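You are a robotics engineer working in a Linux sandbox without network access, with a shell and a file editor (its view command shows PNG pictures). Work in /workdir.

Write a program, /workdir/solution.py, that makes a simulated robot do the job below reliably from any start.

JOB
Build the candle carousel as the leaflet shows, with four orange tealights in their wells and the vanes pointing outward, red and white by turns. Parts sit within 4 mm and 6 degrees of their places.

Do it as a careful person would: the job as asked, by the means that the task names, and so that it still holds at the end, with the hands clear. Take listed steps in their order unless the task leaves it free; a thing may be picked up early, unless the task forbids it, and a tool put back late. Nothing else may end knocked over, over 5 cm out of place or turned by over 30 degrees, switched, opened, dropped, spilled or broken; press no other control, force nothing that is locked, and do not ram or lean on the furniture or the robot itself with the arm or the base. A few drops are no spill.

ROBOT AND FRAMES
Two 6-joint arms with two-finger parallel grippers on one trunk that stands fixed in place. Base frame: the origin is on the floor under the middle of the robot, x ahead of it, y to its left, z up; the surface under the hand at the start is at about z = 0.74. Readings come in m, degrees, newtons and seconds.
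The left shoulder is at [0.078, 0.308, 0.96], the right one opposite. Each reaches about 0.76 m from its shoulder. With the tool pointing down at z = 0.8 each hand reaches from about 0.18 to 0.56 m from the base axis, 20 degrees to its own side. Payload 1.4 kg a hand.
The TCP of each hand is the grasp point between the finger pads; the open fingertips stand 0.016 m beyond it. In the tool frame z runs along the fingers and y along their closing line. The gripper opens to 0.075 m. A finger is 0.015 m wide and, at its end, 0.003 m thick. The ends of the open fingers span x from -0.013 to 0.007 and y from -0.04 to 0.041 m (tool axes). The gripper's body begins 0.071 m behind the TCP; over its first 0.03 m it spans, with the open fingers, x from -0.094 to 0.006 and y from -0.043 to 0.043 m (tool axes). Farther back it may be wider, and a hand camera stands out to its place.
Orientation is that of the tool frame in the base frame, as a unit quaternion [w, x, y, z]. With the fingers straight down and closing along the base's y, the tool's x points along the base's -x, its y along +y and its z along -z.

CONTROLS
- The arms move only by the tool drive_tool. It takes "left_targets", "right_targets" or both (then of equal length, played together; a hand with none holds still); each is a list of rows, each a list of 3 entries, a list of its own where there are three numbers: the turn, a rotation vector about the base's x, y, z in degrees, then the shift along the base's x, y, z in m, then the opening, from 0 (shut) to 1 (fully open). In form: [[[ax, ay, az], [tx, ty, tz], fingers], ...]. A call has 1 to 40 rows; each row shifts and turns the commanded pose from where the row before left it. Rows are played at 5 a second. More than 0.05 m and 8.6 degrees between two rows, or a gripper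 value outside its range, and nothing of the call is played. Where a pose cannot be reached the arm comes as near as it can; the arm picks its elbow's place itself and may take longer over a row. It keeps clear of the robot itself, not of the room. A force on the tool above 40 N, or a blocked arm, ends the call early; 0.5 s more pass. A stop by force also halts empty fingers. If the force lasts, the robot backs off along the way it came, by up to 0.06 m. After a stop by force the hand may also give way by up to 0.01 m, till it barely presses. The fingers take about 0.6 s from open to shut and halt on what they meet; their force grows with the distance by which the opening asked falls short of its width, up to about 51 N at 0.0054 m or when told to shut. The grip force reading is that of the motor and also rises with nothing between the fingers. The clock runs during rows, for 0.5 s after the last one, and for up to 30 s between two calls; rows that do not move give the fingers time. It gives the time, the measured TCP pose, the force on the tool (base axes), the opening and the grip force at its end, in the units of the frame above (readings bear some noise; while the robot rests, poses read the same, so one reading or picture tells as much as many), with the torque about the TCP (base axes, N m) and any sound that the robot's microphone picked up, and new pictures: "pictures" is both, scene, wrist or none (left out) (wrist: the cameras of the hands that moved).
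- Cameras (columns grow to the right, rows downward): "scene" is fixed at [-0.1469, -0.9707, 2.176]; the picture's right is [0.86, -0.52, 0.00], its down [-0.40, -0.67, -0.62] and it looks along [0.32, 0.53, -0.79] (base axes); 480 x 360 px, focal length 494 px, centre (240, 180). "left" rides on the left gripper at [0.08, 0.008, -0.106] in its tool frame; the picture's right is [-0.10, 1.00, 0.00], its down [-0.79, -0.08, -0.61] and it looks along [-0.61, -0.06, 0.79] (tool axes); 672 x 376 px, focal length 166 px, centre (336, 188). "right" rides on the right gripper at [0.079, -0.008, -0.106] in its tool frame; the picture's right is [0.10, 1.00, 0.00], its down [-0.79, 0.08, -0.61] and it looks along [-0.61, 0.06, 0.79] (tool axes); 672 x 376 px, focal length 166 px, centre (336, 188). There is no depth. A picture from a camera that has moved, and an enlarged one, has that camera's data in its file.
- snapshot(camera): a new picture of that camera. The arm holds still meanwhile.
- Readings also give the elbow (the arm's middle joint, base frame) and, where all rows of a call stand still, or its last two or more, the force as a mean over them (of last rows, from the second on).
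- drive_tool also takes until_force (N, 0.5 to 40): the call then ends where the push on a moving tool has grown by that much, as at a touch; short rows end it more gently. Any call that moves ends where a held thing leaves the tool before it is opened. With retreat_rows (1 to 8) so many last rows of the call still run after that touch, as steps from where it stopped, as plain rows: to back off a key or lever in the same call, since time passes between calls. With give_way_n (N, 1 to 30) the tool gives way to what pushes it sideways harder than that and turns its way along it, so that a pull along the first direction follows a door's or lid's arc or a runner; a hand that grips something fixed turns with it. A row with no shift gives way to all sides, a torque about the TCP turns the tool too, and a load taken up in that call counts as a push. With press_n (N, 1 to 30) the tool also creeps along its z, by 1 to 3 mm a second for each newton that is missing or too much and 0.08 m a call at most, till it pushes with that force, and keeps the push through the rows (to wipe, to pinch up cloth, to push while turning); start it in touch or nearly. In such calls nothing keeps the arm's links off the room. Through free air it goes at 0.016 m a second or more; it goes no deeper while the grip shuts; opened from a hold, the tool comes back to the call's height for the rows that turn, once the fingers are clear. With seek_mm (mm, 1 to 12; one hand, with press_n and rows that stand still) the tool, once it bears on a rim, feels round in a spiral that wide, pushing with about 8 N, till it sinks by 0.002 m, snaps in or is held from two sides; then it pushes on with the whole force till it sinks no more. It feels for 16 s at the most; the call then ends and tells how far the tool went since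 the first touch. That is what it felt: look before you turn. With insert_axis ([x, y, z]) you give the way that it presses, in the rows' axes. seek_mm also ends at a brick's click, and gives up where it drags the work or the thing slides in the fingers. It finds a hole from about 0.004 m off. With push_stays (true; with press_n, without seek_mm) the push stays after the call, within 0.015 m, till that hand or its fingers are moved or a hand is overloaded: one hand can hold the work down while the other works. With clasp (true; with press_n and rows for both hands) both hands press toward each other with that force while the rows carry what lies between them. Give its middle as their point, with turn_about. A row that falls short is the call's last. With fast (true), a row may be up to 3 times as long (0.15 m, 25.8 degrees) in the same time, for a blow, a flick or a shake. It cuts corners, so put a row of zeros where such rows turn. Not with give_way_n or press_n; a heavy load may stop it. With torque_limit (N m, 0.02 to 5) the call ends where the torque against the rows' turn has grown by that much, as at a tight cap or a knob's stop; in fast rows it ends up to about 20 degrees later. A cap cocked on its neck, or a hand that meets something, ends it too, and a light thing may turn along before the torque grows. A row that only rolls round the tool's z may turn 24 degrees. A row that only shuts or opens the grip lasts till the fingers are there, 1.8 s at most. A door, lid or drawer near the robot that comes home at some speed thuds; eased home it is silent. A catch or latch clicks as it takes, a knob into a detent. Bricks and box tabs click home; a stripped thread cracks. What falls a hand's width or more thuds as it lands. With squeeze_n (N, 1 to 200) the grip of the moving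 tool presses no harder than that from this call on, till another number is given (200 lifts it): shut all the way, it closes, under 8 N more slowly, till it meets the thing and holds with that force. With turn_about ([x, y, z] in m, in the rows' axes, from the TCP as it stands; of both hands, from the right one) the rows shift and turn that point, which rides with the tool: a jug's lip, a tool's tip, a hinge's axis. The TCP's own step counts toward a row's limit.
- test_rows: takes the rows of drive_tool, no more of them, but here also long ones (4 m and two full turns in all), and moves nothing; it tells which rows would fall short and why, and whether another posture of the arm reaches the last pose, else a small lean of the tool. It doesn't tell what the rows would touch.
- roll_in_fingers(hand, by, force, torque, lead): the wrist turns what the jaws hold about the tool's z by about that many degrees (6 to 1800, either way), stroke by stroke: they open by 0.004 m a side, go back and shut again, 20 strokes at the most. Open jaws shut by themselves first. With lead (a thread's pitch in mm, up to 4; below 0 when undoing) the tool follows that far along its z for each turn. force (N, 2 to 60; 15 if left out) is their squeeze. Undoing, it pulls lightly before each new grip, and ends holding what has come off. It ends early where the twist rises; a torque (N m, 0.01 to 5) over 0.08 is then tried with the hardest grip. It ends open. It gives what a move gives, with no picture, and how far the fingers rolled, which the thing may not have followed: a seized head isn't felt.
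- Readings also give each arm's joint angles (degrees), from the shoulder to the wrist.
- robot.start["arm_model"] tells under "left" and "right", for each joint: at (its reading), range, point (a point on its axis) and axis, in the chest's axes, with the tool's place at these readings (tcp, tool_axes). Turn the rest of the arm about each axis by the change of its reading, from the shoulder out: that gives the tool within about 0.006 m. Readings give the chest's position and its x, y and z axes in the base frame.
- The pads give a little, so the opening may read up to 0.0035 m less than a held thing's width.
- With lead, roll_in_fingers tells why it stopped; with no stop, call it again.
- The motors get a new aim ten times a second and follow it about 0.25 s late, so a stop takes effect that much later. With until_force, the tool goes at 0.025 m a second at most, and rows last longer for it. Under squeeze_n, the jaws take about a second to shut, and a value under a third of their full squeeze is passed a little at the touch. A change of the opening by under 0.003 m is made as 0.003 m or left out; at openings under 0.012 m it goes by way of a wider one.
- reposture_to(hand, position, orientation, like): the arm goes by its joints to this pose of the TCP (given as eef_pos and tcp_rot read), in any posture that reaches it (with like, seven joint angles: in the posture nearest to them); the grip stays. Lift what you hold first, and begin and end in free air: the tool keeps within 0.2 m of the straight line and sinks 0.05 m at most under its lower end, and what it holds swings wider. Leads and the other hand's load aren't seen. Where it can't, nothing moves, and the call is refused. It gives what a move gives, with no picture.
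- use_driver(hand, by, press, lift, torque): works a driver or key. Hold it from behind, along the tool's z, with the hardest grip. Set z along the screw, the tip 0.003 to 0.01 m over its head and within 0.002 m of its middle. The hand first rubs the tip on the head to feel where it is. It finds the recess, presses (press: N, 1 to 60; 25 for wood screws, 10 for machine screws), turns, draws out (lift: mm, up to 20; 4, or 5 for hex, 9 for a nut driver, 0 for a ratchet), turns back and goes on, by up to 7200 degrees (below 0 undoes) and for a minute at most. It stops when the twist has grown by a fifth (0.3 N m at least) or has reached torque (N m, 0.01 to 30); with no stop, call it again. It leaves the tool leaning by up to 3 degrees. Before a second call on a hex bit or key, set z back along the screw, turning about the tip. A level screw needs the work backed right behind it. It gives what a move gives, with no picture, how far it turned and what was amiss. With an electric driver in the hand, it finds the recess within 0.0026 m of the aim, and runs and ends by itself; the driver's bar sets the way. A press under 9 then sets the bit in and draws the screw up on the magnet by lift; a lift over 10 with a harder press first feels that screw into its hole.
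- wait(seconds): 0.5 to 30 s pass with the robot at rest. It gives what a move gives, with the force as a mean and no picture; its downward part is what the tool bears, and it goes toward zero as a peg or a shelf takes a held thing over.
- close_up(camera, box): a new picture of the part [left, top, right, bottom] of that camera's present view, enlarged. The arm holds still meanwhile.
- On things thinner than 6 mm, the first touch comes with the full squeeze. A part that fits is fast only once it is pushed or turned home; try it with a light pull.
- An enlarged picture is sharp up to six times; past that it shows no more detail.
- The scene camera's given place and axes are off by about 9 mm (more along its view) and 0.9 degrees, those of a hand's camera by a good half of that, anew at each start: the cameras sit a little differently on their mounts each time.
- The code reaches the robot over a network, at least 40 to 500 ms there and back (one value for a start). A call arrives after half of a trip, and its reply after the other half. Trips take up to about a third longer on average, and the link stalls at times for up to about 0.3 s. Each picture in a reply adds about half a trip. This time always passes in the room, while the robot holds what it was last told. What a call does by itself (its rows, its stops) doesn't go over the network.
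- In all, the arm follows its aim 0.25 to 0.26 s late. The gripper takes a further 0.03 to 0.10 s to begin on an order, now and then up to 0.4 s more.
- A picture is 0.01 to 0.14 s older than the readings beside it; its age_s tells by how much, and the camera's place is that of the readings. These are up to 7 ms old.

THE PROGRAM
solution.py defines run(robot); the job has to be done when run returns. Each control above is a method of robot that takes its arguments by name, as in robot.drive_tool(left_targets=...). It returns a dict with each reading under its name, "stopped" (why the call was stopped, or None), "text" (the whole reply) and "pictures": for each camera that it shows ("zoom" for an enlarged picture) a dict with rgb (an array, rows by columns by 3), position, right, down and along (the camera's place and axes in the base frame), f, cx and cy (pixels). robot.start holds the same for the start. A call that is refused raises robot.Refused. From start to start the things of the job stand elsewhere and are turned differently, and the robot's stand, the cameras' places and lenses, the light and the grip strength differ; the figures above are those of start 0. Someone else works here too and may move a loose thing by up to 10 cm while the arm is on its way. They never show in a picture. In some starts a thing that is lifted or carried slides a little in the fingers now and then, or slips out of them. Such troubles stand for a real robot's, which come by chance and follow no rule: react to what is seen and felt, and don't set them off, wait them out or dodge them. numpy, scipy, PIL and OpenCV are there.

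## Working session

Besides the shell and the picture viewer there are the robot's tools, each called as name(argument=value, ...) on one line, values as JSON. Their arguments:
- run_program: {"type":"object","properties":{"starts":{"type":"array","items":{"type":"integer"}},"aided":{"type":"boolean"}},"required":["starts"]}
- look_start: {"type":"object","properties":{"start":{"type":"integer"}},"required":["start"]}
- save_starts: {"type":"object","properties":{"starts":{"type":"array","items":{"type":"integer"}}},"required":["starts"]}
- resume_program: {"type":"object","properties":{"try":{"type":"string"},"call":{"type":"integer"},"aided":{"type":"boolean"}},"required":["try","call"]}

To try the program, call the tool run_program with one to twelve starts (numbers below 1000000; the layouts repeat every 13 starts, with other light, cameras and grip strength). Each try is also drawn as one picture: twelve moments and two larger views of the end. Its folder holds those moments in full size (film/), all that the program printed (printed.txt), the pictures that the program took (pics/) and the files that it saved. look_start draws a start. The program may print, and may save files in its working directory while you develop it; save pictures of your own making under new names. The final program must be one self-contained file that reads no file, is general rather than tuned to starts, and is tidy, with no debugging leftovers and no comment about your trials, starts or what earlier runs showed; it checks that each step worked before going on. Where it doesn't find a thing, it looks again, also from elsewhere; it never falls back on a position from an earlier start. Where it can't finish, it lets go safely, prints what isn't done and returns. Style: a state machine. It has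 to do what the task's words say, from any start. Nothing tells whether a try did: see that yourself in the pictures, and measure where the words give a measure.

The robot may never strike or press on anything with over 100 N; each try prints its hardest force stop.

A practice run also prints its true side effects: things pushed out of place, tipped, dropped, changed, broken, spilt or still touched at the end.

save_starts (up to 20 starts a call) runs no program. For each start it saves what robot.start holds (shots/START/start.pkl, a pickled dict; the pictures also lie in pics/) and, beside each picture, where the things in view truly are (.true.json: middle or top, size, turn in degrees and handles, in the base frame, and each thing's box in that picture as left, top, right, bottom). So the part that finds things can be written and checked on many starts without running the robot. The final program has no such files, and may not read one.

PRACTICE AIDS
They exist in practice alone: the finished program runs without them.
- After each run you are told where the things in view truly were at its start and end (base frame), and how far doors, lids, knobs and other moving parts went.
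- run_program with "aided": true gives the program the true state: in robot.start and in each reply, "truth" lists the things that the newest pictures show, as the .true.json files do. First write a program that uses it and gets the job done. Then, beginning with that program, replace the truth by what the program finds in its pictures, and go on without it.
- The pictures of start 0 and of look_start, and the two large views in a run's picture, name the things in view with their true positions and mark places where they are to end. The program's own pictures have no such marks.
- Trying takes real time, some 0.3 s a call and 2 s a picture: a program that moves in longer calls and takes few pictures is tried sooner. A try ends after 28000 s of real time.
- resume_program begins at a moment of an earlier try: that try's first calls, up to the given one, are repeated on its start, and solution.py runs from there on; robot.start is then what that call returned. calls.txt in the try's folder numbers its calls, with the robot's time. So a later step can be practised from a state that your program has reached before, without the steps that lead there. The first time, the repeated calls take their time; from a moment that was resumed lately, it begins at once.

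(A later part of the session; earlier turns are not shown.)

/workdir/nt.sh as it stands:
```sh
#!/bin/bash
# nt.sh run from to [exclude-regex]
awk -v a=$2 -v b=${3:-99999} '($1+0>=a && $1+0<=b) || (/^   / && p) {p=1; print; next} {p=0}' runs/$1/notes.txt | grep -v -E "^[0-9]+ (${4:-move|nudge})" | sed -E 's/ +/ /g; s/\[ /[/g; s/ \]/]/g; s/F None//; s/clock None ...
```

View /workdir/tmp/m.png

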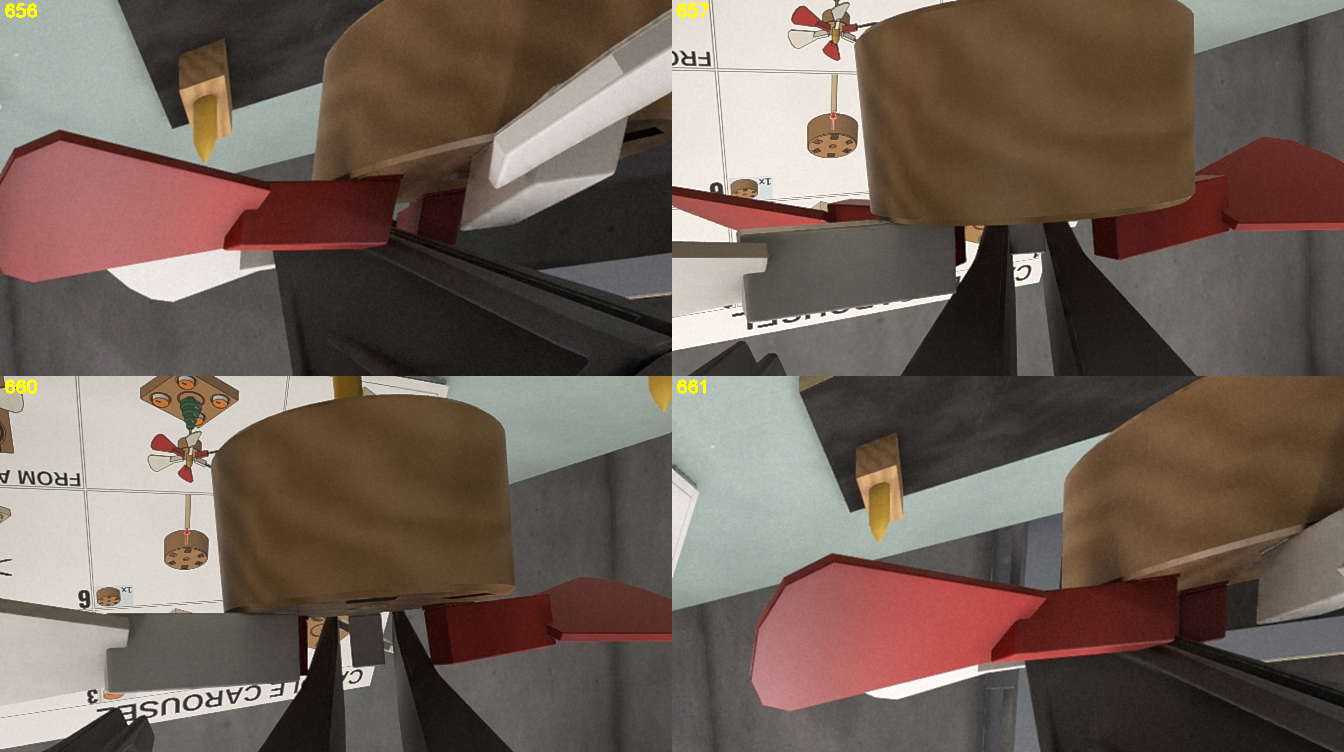

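```bash
cd /workdir && cat src/h_plan.py
```

```text
# ---------------------------------------------------------------- keeping clear

TRANSIT, BULK, BERTH = 0.012, 0.006, 0.015
TRUNK = [block((-100, -560, 700), (182, 560, 840), 50), block((-100, -360, 800), (110, 360, 905), 50),
         block((-150, -100, 900), (126, 100, 1500), 50)]
UNSURVEYED = block((100, -900, 700), (900, 900, 915), 30)
YONDER = [block((-50, -600, 0), (500, -115, 70), 20), block((-500, 600, 0), (500, 800, 700), 30),
          block((180, -250, 0), (500, 300, 300), 20)]


def elbow_room(one, other):
    """How far the outlines of two arms are apart. The robot keeps them nearly a berth apart by itself."""
    least = (np.linalg.norm(one[1][:, None] - other[1], axis=2) - Arm.RADII[:, None] - Arm.RADII).min()
    for (T, _, pieces), (_, balls, _) in ((one, other), (other, one)):
        P = apply(inv(T), balls)[:, None]
        least = min(least, (np.linalg.norm(P - P.clip(pieces.min(1), pieces.max(1)), axis=2).T - Arm.RADII).min())
    return least


class Room:
    """What an arm has to keep clear of. partner gives the other arm's joints and opening, if it counts.
    A load is a shape with its pose in the tool frame."""

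    def __init__(self, scene, arm, partner=None, skip=None):
        self.arm, self.balls = arm, np.zeros((0, 3))
        things = [t for t in scene.things if t.seen and t is not skip and t is not arm.held]
        if not partner:
            things = [t for t in things if t is not arm.partner.held]
        solids = [(t.shape, t.T, BULK * (t.kind is LEAFLET)) for t in things] + [(s, np.eye(4), BULK) for s in TRUNK]
        if not scene.surveyed:
            solids.append((UNSURVEYED, np.eye(4), BULK))
        if partner:
            (T, self.balls), self.outline = arm.partner.balls(partner[0]), arm.partner.outline(*partner)
            solids += [(jaws(partner[1]), T, 0.001), (PALM, T, BULK)]
        self.sure = len(solids)
        leaflet, board = scene.of_kind(LEAFLET)[0], scene.of_kind(VANE_BOARD)[0]
        for zone, beside in zip(YONDER, (board, scene.base, None if leaflet.known else scene.base)):
            if beside and beside.known:
                solids.append((zone, pose(None, [*beside.T[:2, 3], TABLE]), 0))
        self.solids, self.inverses = solids, [inv(T) for _, T, _ in solids]
        self.middles = np.array([apply(T, shape.middle) for shape, T, _ in solids])
        self.radii = np.array([shape.radius + extra for shape, _, extra in solids])

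    def near(self, points, reach, count):
        far = np.linalg.norm(self.middles[:count, None] - points, axis=2).min(1)
        return np.flatnonzero(far < self.radii[:count] + reach)

    def slack(self, q, width, load=None, enough=0.025):
        """How far the arm is from touching anything; bulky parts are to stay a little farther off."""
        T, balls = self.arm.balls(q)
        least = min(enough, (balls[:, 2] - Arm.RADII).min() - TABLE - BULK)
        bodies = [(jaws(width), T, 0), (PALM, T, BULK)] + ([(load[0], T @ load[1], 0)] if load else [])
        for shape, B, extra in bodies:
            least = min(least, apply(B, shape.corners)[:, 2].min() - TABLE - extra)
            for others, radii in ((self.balls, Arm.RADII[:len(self.balls)]), (balls[:7], Arm.RADII[:7])):
                least = min(least, shape.distance(apply(inv(B), others), least + BULK, radii) - BULK)
            for i in self.near(apply(B, shape.middle), shape.radius + least + extra, None if extra else self.sure):
                other, O, more = self.solids[i]
                least = min(least, clearance(shape, B, other, O, least + extra + more) - extra - more)
        for i in self.near(balls, Arm.RADII.max() + least + BULK, None):
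            least = self.solids[i][0].distance(apply(self.inverses[i], balls), least + BULK, Arm.RADII) - BULK
        apart = np.linalg.norm(balls[:, None] - self.balls, axis=2) - Arm.RADII[:, None] - Arm.RADII[:len(self.balls)]
        if apart.min(initial=1) > 0.2:
            return least
        return min(least, apart.min() - 2 * BULK, elbow_room(self.arm.outline(q, width), self.outline) - BERTH)

    def free_line(self, A, B, width, margins, load=None):
        """Whether the tool can go straight from A to B; margins gives the slack needed at both ends (mm)."""
        step = gap(A, B)
        shares = np.linspace(0, 1, int(np.linalg.norm(step[:3]) / 0.012) + 2)
        q, room = self.arm.solve(np.array([nudged(A, s * step) for s in shares]))
        needs = np.interp(shares, (0, 1), margins) * MM
        free = (self.slack(p, width, load, need + 1e-4) >= need for p, need in zip(q, needs))
        return room.min() > 1.5 * RAD and all(free)

    def waypoints(self, A, B):
        """Joint angles of poses by which the tool might get from A to B."""
        vias = [shifted(T, h * EZ) for T in (A, B) for h in (0.02, 0.05, 0.1, 0.16)] + [home_pose(self.arm)]
        vias += [backed(T, d) for T in (A, B) for d in (0.03, 0.07)]
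        vias += [shifted(T, d * heading(k * math.pi / 3)) for T in (A, B) for d in (0.04, 0.1) for k in range(6)]
        middle = (A[:3, 3] + B[:3, 3]) / 2
        places = middle * (1, 1, 0) + RANDOM.uniform((-0.17, -0.15, 0.9), (0.05, 0.15, 1.13), (50, 3))
        q, room = self.arm.solve(np.concatenate([vias, poses(hand_turns(self.arm, middle, 50), places)]))
        return q[room > 2 * RAD]

    def route(self, goal, width, load=None):
        """A free way to the joint angles goal, as the corners of a path; a narrow one only if no wide one is found."""
        arm = self.arm
        ends = [(arm.pose_at(q), self.slack(q, width, load)) for q in (arm.q, goal)]

        def spread(A, B):
            step = gap(A, B)
            return np.linalg.norm(step[:3]) + 0.15 * np.linalg.norm(step[3:])

        def spare(q, margin):
            T = arm.pose_at(q)
            slack = self.slack(q, width, load)
            return slack if slack >= min(margin, *(s - 0.001 + 12 * margin * spread(E, T) for E, s in ends)) else None

        def passable(a, b, margin):
            marks = [arm.pose_at(q) for q in np.linspace(a, b, 5)]
            length, s = sum(map(spread, marks, marks[1:])) + 1e-6, 0.0
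            while s < 1:
                slack = spare(b + s * (a - b), margin)
                if slack is None:
                    return False
                s += max(0.005, slack - 0.004) / length
            return True

        for margin in (TRANSIT, 0.007, 0.004, 0.002):
            nodes = np.vstack([arm.q, goal, self.waypoints(ends[0][0], ends[1][0])])
            usable = functools.lru_cache(maxsize=None)(lambda i: i == 1 or spare(nodes[i], margin) is not None)
            path = shortest_way(nodes, lambda i, j: usable(j) and passable(nodes[i], nodes[j], margin))
            if path:
                return path
        raise Setback(f'no free way for the {arm.side} arm')


def shortest_way(nodes, linked, tries=400):
    """The postures on the shortest way from the first of the nodes to the second, or None."""
    far = np.linalg.norm((nodes[:, None] - nodes) * (1, 1, 0.8, 0.5, 0.5, 0.3), axis=2) + 0.05
    ways, queue = {0: []}, [(far[0, j] + far[j, 1], far[0, j], j, 0) for j in range(1, len(nodes))]
    heapq.heapify(queue)
    while queue and tries and 1 not in ways:
        _, cost, i, before = heapq.heappop(queue)
        if i not in ways:
            tries -= 1
            if linked(before, i):
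                ways[i] = ways[before] + [nodes[i]]
                for j in set(range(len(nodes))) - set(ways):
                    heapq.heappush(queue, (cost + far[i, j] + far[j, 1], cost + far[i, j], j, i))
    return ways.get(1)


def home_pose(arm):
    return pose(frame(-EZ, -heading(0.25 * arm.sign)) @ rot(-EY * 10 * RAD), (0.27, 0.36 * arm.sign, 1.03))


def hand_turns(arm, point, count, low=(-15, -45, -100), high=(95, 45, 100)):
    """Random orientations of the tool near a point: leaning outward, leaning aside and rolled, in degrees."""
    angles = RANDOM.uniform(low, high, (count, 3)) * (-RAD, RAD, RAD)
    return frame(-EZ, (arm.shoulder - point) * (1, 1, 0)) @ Rotation.from_euler('YXZ', angles).as_matrix()


def strain(q, room, care=1.0):
    """How awkward postures are: near the joints' ends, across the trunk, with the wrist bent aside, or stretched out,
    which counts by the care that the work takes, since a stretched arm follows small steps poorly."""
    turn, _, elbow, _, aside, roll = np.moveaxis(q / RAD, -1, 0)
    cost = np.exp(-room / (7 * RAD)) * 2 + (np.maximum(turn - 40, 0) / 25) ** 2 + ((aside - 90) / 55) ** 2
    cost += (roll / 150) ** 2 + care * (np.maximum(70 - elbow, 0) / 30) ** 2
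    return np.where(room > 4.5 * RAD, cost, np.inf)


# ---------------------------------------------------------------- where to look from

def vantage(scene, arm, point, distance, rate, sights, course=(), tries=30):
    """Joint angles from which the arm's camera sees the point. rate(ways, q) gives the cost of lines of sight;
    each sight is some points that are to show, and the thing to which they belong.
    The course lists postures that the other arm is to take meanwhile."""
    count, other = 4000, arm.partner
    R, lens = hand_turns(arm, point, count), arm.lens(np.eye(4))
    ways = np.einsum('nij,nj->ni', R, lens.rays(RANDOM.uniform((0.27, 0.14), (0.73, 0.4), (count, 2)) * lens.size))
    farther = RANDOM.uniform(1, 1.4, count)
    T = poses(R, point - ways * distance * farther[:, None] - R @ lens.eye)
    q, room = arm.solve(T)
    uv = lens.project((np.vstack([points[:12] for points, _ in sights]) - T[:, None, :3, 3]) @ R)[0]
    cost = np.nan_to_num(rate(ways, q) + 0.2 * np.linalg.norm(q - arm.q, axis=1)) + 0.3 * strain(q, room)
    cost += 0.6 * farther + 3 * (1 - lens.inside(uv, 5).mean(1)) + np.where(T[:, 2, 3] > TABLE + 0.1, 0, np.inf)
    spaces, found = [Room(scene, arm, (posture, other.width)) for posture in (other.q, *course)], []
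    for i in np.argsort(cost)[:600]:
        if cost[i] == np.inf or len(found) == tries or (found and cost[i] > min(found)[0]):
            break
        if all(space.slack(q[i], arm.width, arm.load, 0.016) > 0.015 for space in spaces):
            hidden = max(hidden_share(scene, arm, T[i], spaces[0].balls, *sight) for sight in sights)
            found.append((cost[i] + 3 * hidden, i))
    if not found and distance > 0.3:
        raise Setback(f'the {arm.side} arm finds no place to look from')
    return q[min(found)[1]] if found else vantage(scene, arm, point, 1.2 * distance, rate, sights, course)


def hidden_share(scene, arm, T, balls, X, thing):
    """How many of the points X of a thing would be hidden by others with the tool at T."""
    eye = arm.lens(T).eye
    rays = unit(X - eye)
    along = np.clip(rays @ (balls - eye).T, 0, np.linalg.norm(X - eye, axis=1)[:, None])
    hidden = (np.linalg.norm(eye + along[..., None] * rays[:, None] - balls, axis=2) < Arm.RADII).any(1)
    for shape, B in scene.blockers(thing, arm) + [(jaws(arm.width), T)]:
        hidden |= shape.hides(apply(inv(B), X), apply(inv(B), eye))
    return hidden.sum() / max(len(X), 1)


def from_above(elevation, others=(), apart=50, tried=()):
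    """Rates lines of sight: they are to look down by about that many degrees, to differ from the others
    by the angle apart, and a little from those that were tried."""
    def rate(ways, _):
        cost = ((np.arcsin(-ways[:, 2]) / RAD - elevation) / 25) ** 2
        for other, least in [(way, apart) for way in others] + [(way, 30) for way in tried]:
            cost += 4 * (1 - np.minimum(np.arccos(np.abs(ways @ other).clip(0, 1)) / (least * RAD), 1)) ** 2
        return cost
    return rate


# ---------------------------------------------------------------- how to get a part to its seat

SPINS = np.array([pose(rot(EZ * a * RAD)) for a in range(0, 360, 10)])


class Seat:
    """A place on a host. The part's tip (a height on its axis) goes in at the mouth by depth, if it is aimed to within
    leeway; it is let go when it has no more than fall to go. All are given in mm."""

    def __init__(self, kind, host, mouth, tip, depth, leeway, fall=0.0, turn=0.0):
        self.kind, self.host, self.part = kind, host, None
        self.tip, self.depth, self.leeway, self.fall = tip * MM * EZ, depth * MM, leeway, fall * MM
        self.local = pose(rot(EZ * turn), np.array(mouth) * MM - self.tip - self.depth * EZ)

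    @property
    def T(self):
        return self.host.T @ self.local

    @property
    def mouth(self):
        return apply(self.T, self.tip + self.depth * EZ)

    def miss(self, part):
        """How far the part's tip is from where it belongs, in the seat's axes."""
        return apply(inv(self.T) @ part.T, self.tip) - self.tip

    def raised(self, height):
        return self.T @ pose(None, height * EZ)

    def course(self, arm, q, height):
        """The part's pose at a height over the seat, and the slant of its way. Through the mouth it goes on the arc
        that the shoulder gives alone, which leaves the other joints exact; it comes upright when it is well inside."""
        _, points, axes = arm.chain.links(q)
        speed, over = cross(axes[1], self.mouth - points[1]), height - self.depth + 0.0005
        slant = speed / speed[2] if over > -0.0045 else EZ
        T = shifted(self.raised(height), (slant - EZ) * over)
        lean = max(over + min(0.55 * (self.depth - self.fall), 0.011), 0) / speed[2]
        return turn_about(apply(T, self.tip), axes[1] * lean) @ T, slant


def spins_of(kind):
    return SPINS[:1] if kind in VANES else SPINS


class Choices:
    """For each of some grips, the best of some poses of the part at which an arm can hold it, worked out when asked.
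    clear(grip, j, T) tells whether pose number j, with the tool at T, is free."""

    def __init__(self, arm, grips, places, rise, clear, care, ease=0.0):
        self.grips, self.clear, self.found = grips, clear, {}
        self.tools = places @ np.array([g.G for g in grips])[:, None]
        ends = map(arm.solve, (self.tools, shifted(self.tools, rise * EZ)))
        self.costs = np.maximum(*(strain(q, room + ease, care) for q, room in ends)) + [[g.cost] for g in grips]
        self.least = self.costs.min(1)

    def best(self, i):
        """The cost and the number of the pose for grip i; the cost is infinite if there is none."""
        if i not in self.found:
            order = [j for j in np.argsort(self.costs[i])[:24] if self.costs[i, j] < np.inf]
            free = ((self.costs[i, j], j) for j in order if self.clear(self.grips[i], j, self.tools[i, j]))
            self.found[i] = next(free, (np.inf, None))
        return self.found[i]

    def possible(self, count):
        """The numbers of the best grips that will do."""
        order = [i for i in np.argsort(self.least) if self.least[i] < np.inf]
        return list(itertools.islice((i for i in order if self.best(i)[0] < np.inf), count))


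class Planner:
    """Finds the grips, and hand-overs if need be, by which one part gets to one of some seats."""

    def __init__(self, scene, part, shunned=()):
        self.scene, self.part, self.shunned = scene, part, shunned
        self.grips, self.spins = grips_of(part.kind), spins_of(part.kind)
        self.rooms = {arm: Room(scene, arm, skip=part) for arm in scene.arms}
        self.starts = {arm: self.pickings(arm) for arm in scene.arms}
        self.places = self.endings = None

    def toward(self, seats):
        self.places = [(seat, spin) for seat in seats for spin in self.spins]
        grips = [grip.squared() for grip in self.grips]
        self.endings = {arm: self.fittings(arm, grips) for arm in self.scene.arms}
        return self

    def fittings(self, arm, grips, ease=0):
        """The ways to fit the part; ease cuts the margins, for a grip that has turned out a little unlike its plan."""
        room, margins = Room(self.scene, arm, skip=self.part), (1 - ease, 1.5 - ease)

        def clear(grip, j, T):
            seat = self.places[j][0]
            hover = shifted(T, (seat.depth + HOVER) * seat.T[:3, 2])
            return (room.free_line(T, hover, grip.width + 0.004, margins)
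                    and room.free_line(T, backed(T, STANDOFF), grip.loose, margins))

        choices = Choices(arm, grips, np.array([seat.raised(0.7 * seat.fall) @ spin for seat, spin in self.places]),
                          self.places[0][0].depth + HOVER, clear, 5, ease * RAD)
        choices.least[[not grip.good for grip in grips]] = np.inf
        return choices

    def pickings(self, arm):
        """The ways to take the part up. One that stands in a rack must not be twisted, or it jams in its hole."""
        room, racked = self.rooms[arm], self.scene.rack_of(self.part)
        margins = (0.3, 2.5 if racked or self.shunned else 5)

        def clear(grip, _, T):
            return (room.free_line(T, backed(T, STANDOFF), grip.wide, margins)
                    and room.free_line(T, shifted(T, STANDOFF * EZ), grip.width, (0.3, 3)))

        choices = Choices(arm, self.grips, self.part.T @ self.spins, STANDOFF, clear, 1.5)
        if racked:
            choices.least[[grip.twists for grip in self.grips]] = np.inf
        for G in self.shunned:
            alike = np.array([grip.resembles(G) for grip in self.grips])
            choices.least += 1.5 * alike
            choices.costs += 1.5 * alike[:, None]
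        return choices

    def meeting(self, giver, held, prices):
        """The best way to pass the part from the grip held into one of the other arm's grips, which have their prices:
        (cost, the grip, the giver's tool pose), or None."""
        taker, count = giver.partner, 1000
        grips = [g.turned(a * RAD) for g in prices for a in range(0, 360, 20)] if len(self.spins) > 1 else prices
        grips = [g for g in grips if hands_apart(held, g)]
        if not grips:
            return None
        places = RANDOM.uniform((0.3, -0.17, 0.86), (0.45, 0.17, 1.06), (count, 3))
        A = poses(hand_turns(giver, places.mean(0), count, (-10, -50, -110), (100, 50, 110)), places)
        B = (A @ inv(held.G))[:, None] @ np.array([g.G for g in grips])
        qa, room = giver.solve(A)
        qb, other_room = taker.solve(B)
        cost = (strain(qa, room) + 2 * (places[:, 2] - 0.86))[:, None] + strain(qb, other_room)
        cost += [prices[g.source] + 1 for g in grips]
        fifth = np.partition(cost, 4, axis=0)[4]
        cost[cost > fifth] = np.inf
        for i, j in zip(*np.unravel_index(np.argsort(cost, None)[:90], cost.shape)):
            if cost[i, j] == np.inf:
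                break
            grip = grips[j]
            if (self.rooms[giver].slack(qa[i], held.wide, (self.part.shape, inv(held.G))) > TRANSIT
                    and Room(self.scene, taker, (qa[i], held.width), self.part).free_line(
                        B[i, j], backed(B[i, j], STANDOFF), grip.wide, (1, 4))
                    and Room(self.scene, giver, (qb[i, j], grip.width), self.part).free_line(
                        A[i], backed(A[i], STANDOFF), held.loose, (0, 2))):
                return cost[i, j], grip, A[i]
        return None

    def hand_over(self, giver, held, depth):
        """A meeting from which the part can be fitted after depth hand-overs in all, or None."""
        ends = self.endings[giver.partner if depth % 2 else giver]
        goals = {self.grips[i]: ends.best(i)[0] for i in ends.possible(14)}
        if depth == 1:
            return self.meeting(giver, held, goals)
        any_will_do, plans = depth > 2 or len(self.spins) > 1, []
        grips = [g for g in self.grips
                 if not (g.askew or g.snug) and any(any_will_do or hands_apart(g, goal) for goal in goals)]
        for _ in range(8):
            first = self.meeting(giver, held, {g: g.cost for g in grips})
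            if not first or any(plan[0] < first[0] + 4 * (depth - 1) for plan in plans):
                break
            if rest := self.hand_over(giver.partner, first[1], depth - 1):
                plans.append((first[0] + rest[0], *first[1:]))
            grips = [g for g in grips if not g.resembles(first[1].source.G)]
        return min(plans, key=lambda plan: plan[0], default=None)

    def pick(self, depth):
        """The cost, the arm and the grip with which to take the part up for depth hand-overs, or None."""
        options = []
        for arm, picks in self.starts.items():
            ends = self.endings[arm]
            least = picks.least + (0 if depth else ends.least)
            for i in picks.possible(6 // depth) if depth else np.argsort(least):
                if least[i] >= min([np.inf] + [option[0] for option in options]):
                    break
                cost, j = picks.best(i)
                if cost < np.inf:
                    grip = self.grips[i].turned(j * 10 * RAD)
                    rest = self.hand_over(arm, grip, depth) if depth else ends.best(i)
                    options += [(cost + rest[0], arm, grip)] if rest and rest[0] < np.inf else []
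        return min(options, key=lambda option: option[0], default=None)


def cheapest(plan_for):
    """The plan that costs least; more hand-overs are only tried while they might pay."""
    best = None
    for depth in range(4):
        if not best or best[0] > 1 + 2 * depth:
            best = min(filter(None, (best, plan_for(depth))), key=lambda plan: plan[0], default=None)
    return best


@functools.lru_cache(maxsize=30000)
def hands_apart(held, grip):
    """Whether a hand can come and take the grip while another has the grip held."""
    if grip.G[:3, 2] @ held.G[:3, 2] > 0.5:
        return False
    return (clearance(jaws(held.loose), held.G, jaws(grip.wide), grip.G, 0.004) > 0.003
            and clearance(PALM, held.G, PALM, grip.G, 0.016) > 0.015)


def swept(T, hub, turn):
    """The poses through which T passes as it is turned with the hub."""
    steps = np.linspace(0, turn, int(abs(turn) / (5 * RAD)) + 2)
    return steps, np.array([turn_about(hub.T[:3, 3], hub.T[:3, 2] * a) @ T for a in steps])


def fork_for(scene, hub, turn):
    """The arm, the seated vane and the grip with which the hub can be swung farthest toward the turn, and how far."""
    options = []
    for arm, vane, grip in itertools.product(scene.arms, scene.of_kind(*VANES), forks()):
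        if vane.seat:
            steps, tools = swept(vane.T @ grip.G, hub, turn)
            costs = np.maximum.accumulate(strain(*arm.solve(tools)))
            costs += grip.cost + 15 * grip.width + 2.5 * np.abs(steps - turn)
            k = np.argmin(costs)
            if costs[k] < np.inf and abs(steps[k]) > 15 * RAD:
                options.append((costs[k], arm, vane, grip, steps[k]))
    for _, arm, vane, grip, reach in sorted(options, key=lambda option: option[0])[:150]:
        free = True
        for step in (0, reach, reach / 2):
            with hub.supposed(hub.spun(step)):
                T = vane.T @ grip.G
                free = free and Room(scene, arm, skip=vane).free_line(T, backed(T, STANDOFF), grip.loose, (1.5, 3))
        if free:
            return arm, vane, grip, reach
    raise Setback('no way is found to turn the hub')


def pushed(part, A, way):
    """Where a part should come to lie if shut fingers go that way from the pose A."""
    T, spread, count = part.T, 0.55 * part.shape.radius, 14
    for B in (shifted(A, way * (k + 1) / count) for k in range(count)):
        if clearance(jaws(SHUT), B, part.shape, T, 0.002) < 0.0005:
            middle = apply(T, part.shape.middle)
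            lever = cross(EZ, apply(B, FINGERTIP * EZ) - middle) / spread
            slide = np.linalg.solve(np.eye(3) + np.outer(lever, lever), way / count)
            T = shifted(turn_about(middle, EZ * (lever @ slide) / spread) @ T, slide)
    return T


def pushes(scene, arm, part):
    """Ways to push the part with shut fingers, the easiest first: the tool's pose, its way, and the part's new pose."""
    count, corners = 3000, part.corners
    points = 0.25 * part.middle + 0.75 * RANDOM.choice(corners, count)
    ways = 0.06 * unit(RANDOM.normal(size=(count, 3)) * (1, 1, 0))
    A = poses(hand_turns(arm, part.middle, count, (-10, -25, -110), (50, 25, 110)), points - 0.45 * ways)
    A = backed(A, FINGERTIP)
    heights = corners[:, 2].min() + RANDOM.choice((0.004, 0.013), count)
    A[:, 2, 3] = heights - (A[:, 2, :3] @ jaws(SHUT).corners.T).min(1)
    along = np.einsum('nij,ni->nj', A[:, :3, :3], unit(ways))
    cost = np.maximum(strain(*arm.solve(A)), strain(*arm.solve(shifted(A, ways))))
    cost += 3 * np.minimum(along[:, 2], 0) ** 2 + np.minimum(along[:, 0], 0) ** 2 + RANDOM.uniform(0, 0.5, count)
    before, during = Room(scene, arm), Room(scene, arm, skip=part)
    others = [t for t in scene.things if t.known and t is not part]
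    for i in itertools.takewhile(lambda i: cost[i] < np.inf, np.argsort(cost)[:600]):
        B = shifted(A[i], ways[i])
        if before.free_line(A[i], backed(A[i], STANDOFF), SHUT, (3, 5)) and during.free_line(A[i], B, SHUT, (2.5, 2.5)):
            T = pushed(part, A[i], ways[i])
            if (np.linalg.norm(apply(T, part.shape.corners) - corners, axis=1).max() > 0.02
                    and all(clearance(part.shape, shifted(T, 0.003 * EZ), t.shape, t.T, 0.001) > 0 for t in others)):
                yield arm, A[i], ways[i], T


def push_for(scene, part):
    """The push that should leave the most ways to take the part up, nearer to the middle of the table."""
    options, arms = [], [] if scene.rack_of(part) else scene.arms
    for arm, A, way, T in itertools.chain(*(itertools.islice(pushes(scene, arm, part), 25) for arm in arms)):
        ahead = apply(T, part.shape.middle)[0]
        if ahead > min(scene.safe_edge() + 0.03, part.middle[0]):
            with part.supposed(T):
                grips = sum(len(picks.possible(12)) for picks in Planner(scene, part).starts.values())
            options.append((grips - 30 * abs(ahead - 0.42), (arm, A, way, T)))
            if grips >= 12:
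                break
    if not options:
        raise Setback(f'no way is found to take or push the {part.kind.name}')
    return highest(options)[1]


def resting_place(scene, arm):
    """The tool's pose for laying the held part down on a free spot, as low and as upright as may be."""
    part, count, edge, y = arm.held, 6000, scene.safe_edge(), scene.base.middle[1]
    places = RANDOM.uniform((edge, y - 0.33, 0), (edge + 0.18, y + 0.33, 0), (count, 3))
    T = poses(hand_turns(arm, places.mean(0), count, (-15, -60, -120), (80, 60, 120)), places)
    P = T @ part.local
    nearest, _, lowest = ((P[:, :3, :3] @ part.shape.corners.T).min(2) + P[:, :3, 3]).T
    rise = TABLE + RANDOM.choice((0.003, 0.012), count) - lowest
    T[:, 2, 3] += rise
    cost = strain(*arm.solve(T)) + 100 * (P[:, 2, :3] @ part.shape.middle + P[:, 2, 3] + rise)
    cost += 8 * np.arccos(P[:, 2, 2].clip(-1, 1)) * (part.kind in (TEALIGHT, TREE, HUB, *VANES))
    cost += np.where(nearest > edge, 8 * (nearest - edge), np.inf)
    room = Room(scene, arm)
    for i in np.argsort(cost)[:1500]:
        if (cost[i] < np.inf and room.free_line(T[i], shifted(T[i], STANDOFF * EZ), arm.grip.wide, (2, 12), arm.load)
                and room.free_line(T[i], backed(T[i], STANDOFF), arm.grip.wide, (2, 4))):
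            return T[i]
    raise Setback(f'no free spot is found for the {part.kind.name}')
```

```bash
cd /workdir && W=260 ./nt.sh 041_start4073 575 626 "steer|nudge|move" | head -70; cat tmp/cp.py; ls runs/041_start4073 | head -80 | tr '\n' ' '
```

```text
577 measure right hub ok sup 1.00 shown 1.06 r 0.21 [2.43 2.36 -1.86 -0.12 0.07 0.04]
577 measure right red vane ok sup 0.91 shown 1.17 r 0.16 [-1.81 -0.69 0.02 0.12 0.1 -0.1]
578 measure left hub NO sup 0.42 shown 1.02 r 0.12 [-0.24 -0.44 -0.43 -0.18 0.04 0.08]
578 track hub 1.07 1.0 [-0.29 -0.89 -1.5 0.2 0.11 0.15]
578 measure left red vane ok sup 0.90 shown 0.47 r 0.17 [0.22 0.69 0.05 -0.06 -0.08 -0.12]
581 measure right hub ok sup 1.00 shown 0.98 r 0.21 [2.34 2.19 -1.62 -0.21 0.12 0.02]
581 measure right red vane ok sup 0.89 shown 1.13 r 0.16 [-1.35 -0.61 0.5 0.03 0.04 0.04]
582 measure left hub ok sup 1.00 shown 1.01 r 0.12 [-0.43 -0.83 -0.61 0.18 0.01 0.07]
582 measure left red vane ok sup 0.91 shown 0.47 r 0.17 [0.24 0.69 0.04 -0.08 -0.03 -0.09]
582 enter left tip [0.61 -0.46 3.74] tilt [-0.55 -1.18 0.02] sd [0.13 0.19 0.13 0.14 0.17 0.17] q [14.55 40.04 65.37 73. 44.04 -87.38]  true[463. 63. 930.] d[-1.99 2.09 -1.96] yaw -103.0 tilt 1
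586 pushed left tip [-0.87 -0.45 -14.84] tilt [-0.17 0.74 -0.01] sd [0.34 0.27 0.45 0.15 0.2 0.17] q [14.56 42.49 65.5 72.79 43.91 -87.98] F [-10.5, 0.8, -0.5] true[462. 63. 912.] d[-2.2 2.07 -2.51] yaw -104.0 tilt 1
588 measure right hub ok sup 0.83 shown 0.71 r 0.21 [1.09 0.02 -0.11 0.66 -0.03 -0.51]
588 measure right red vane ok sup 0.99 shown 0.89 r 0.17 [-0.69 -0.25 0.2 -0.08 -0.02 0.]
589 measure left hub NO sup 0.52 shown 1.00 r 0.11 [-0.75 -0.11 0.12 0.49 0.54 0.91]
589 track hub 1.08 0.98 [-1.77 -1.7 -0.06 2.09 -0.15 -0.61]
589 surprise 29
589 measure left red vane ok sup 0.84 shown 0.22 r 0.17 [-0.04 0.06 0.09 -0.02 -0.07 0.01]
589 pushed left tip [-0.56 0.01 -13.36] tilt [-2.31 0.76 0.04] sd [0.17 0.23 0.15 0.23 0.24 0.27] q [14.59 42.38 65.44 72.94 43.92 -88.06]  true[462. 63. 912.] d[-2.59 1.76 -1.52] yaw -104.0 tilt 1
591 state CHECK red vane clock 1043.0 real 1053 cpu 71
592 measure left red vane ok sup 0.97 shown 0.53 r 0.20 [-1.73 -0.86 -0.15 6.02 -1.35 0.18]
592 measure left hub ok sup 0.98 shown 0.98 r 0.15 [-1.83 -3.47 -0.99 -0.01 -0.11 0.28]
593 measure right red vane ok sup 0.96 shown 1.10 r 0.17 [-0.67 -0.53 0.43 0.07 -0.2 -0.16]
593 measure right hub ok sup 1.00 shown 0.98 r 0.21 [2.9 2.94 -2. -0.25 0.14 -0.1]
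593 seated red vane [0.76 2.4] [-0.67 -0.9 0.65 2.37 -0.4 0.1] true[460. 60. 907.] d[-2.12 1.45 -1.11] yaw -104.0 tilt 5
593 state CHOOSE red vane  real 1055 cpu 71
593 plan white vane 0 3.8 90
593 state LOCATE white vane  real 1055 cpu 71
596 inspect white vane 0 0.9
596 measure right white vane ok sup 1.00 shown 1.39 r 0.18 [0. -0.01 -0. 0.01 -0.01 -0.]
598 measure right white vane ok sup 0.98 shown 1.34 r 0.21 [0.27 -0.43 0.26 0.03 -0.05 0.06]
598 inspect white vane 0.94 0.93
598 settle -0.7
598 things 
 white vane [377.46 -235.59 752.54] z[0.5 -0.23 0.83] yaw -85 true[378. -237. 752.] d[-0.54 1.41 0.54] yaw -86.0 tilt 33
598 state PLAN white vane  real 1068 cpu 74
598 plan white vane 0 3.69 90
598 state TURN_ROTOR white vane  real 1068 cpu 74
598 fork left 90 90
602 measure left hub ok sup 0.98 shown 1.33 r 0.15 [-0.31 -1.31 -1.01 -0.26 0.02 0.08]
604 measure left hub ok sup 0.99 shown 1.32 r 0.13 [-0.02 -1.08 0.37 -0.17 -0.16 -0.04]
614 measure left hub ok sup 0.95 shown 1.50 r 0.24 [3.92 0.23 -1.62 -3.34 2.83 -2.11]
614 rotor [1.38 -2.16 -1.1 -1.29 -1.07 -1.84]
614 state PICK white vane  real 1125 cpu 75
617 measure left white vane ok sup 0.91 shown 0.52 r 0.20 [1.77 1.04 -0.24 -0.06 -0.37 -0.01]
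619 measure left white vane ok sup 0.96 shown 0.55 r 0.18 [-1.37 0.88 0.28 0.08 0.24 0.03]
622 grasp left white vane err(tool) [0.17 -0.16 -1.05 -0.43 0.77 -0.25] q [48.14 73.53 45.95 29.25 51.2 -5.78] G [0.36 0. 12.57] [0.87 0. -0.5]
623 width 7.2 8.0
625 measure left white vane ok sup 0.98 shown 0.68 r 0.17 [0.32 -0.23 0.52 0.03 -0.27 0.03]
625 state CARRY white vane  real 1147 cpu 77
625 carry 1.0 fit
625 state FIT white vane  real 1147 cpu 77
import sys; sys.path.insert(0,'/workdir')
from rp import *
def at(run,n,own=False):
    m=module(run,own); m.Dev.robot=Player(entries(path(run)),n,n); m.Dev.out=sys.stdout
    job,state=m.restore(f'{path(run)}/cp_{n}.pkl'); m.Dev.job=job; m.Dev.robot.start=m.Dev.first; m.Dev.hook=lambda *a:None
    return m,job
calls.txt cp_0.pkl cp_101.pkl cp_107.pkl cp_117.pkl cp_144.pkl cp_146.pkl cp_152.pkl cp_163.pkl cp_199.pkl cp_201.pkl cp_207.pkl cp_216.pkl cp_234.pkl cp_236.pkl cp_243.pkl cp_25.pkl cp_255.pkl cp_279.pkl cp_281.pkl cp_286.pkl cp_295.pkl cp_309.pkl cp_337.pkl cp_339.pkl cp_345.pkl cp_354.pkl cp_384.pkl cp_386.pkl cp_393.pkl cp_408.pkl cp_440.pkl cp_442.pkl cp_448.pkl cp_459.pkl cp_470.pkl cp_48.pkl cp_487.pkl cp_503.pkl cp_534.pkl cp_536.pkl cp_541.pkl cp_552.pkl cp_56.pkl cp_566.pkl cp_591.pkl cp_593.pkl cp_598.pkl cp_614.pkl cp_62.pkl cp_625.pkl cp_659.pkl cp_661.pkl cp_667.pkl cp_671.pkl cp_679.pkl cp_685.pkl cp_697.pkl cp_703.pkl cp_713.pkl cp_715.pkl cp_72.pkl cp_721.pkl cp_723.pkl cp_729.pkl cp_739.pkl cp_741.pkl cp_747.pkl cp_755.pkl cp_766.pkl cp_768.pkl cp_773.pkl cp_783.pkl cp_799.pkl cp_815.pkl cp_834.pkl cp_874.pkl cp_877.pkl cp_914.pkl cp_926.pkl 
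```

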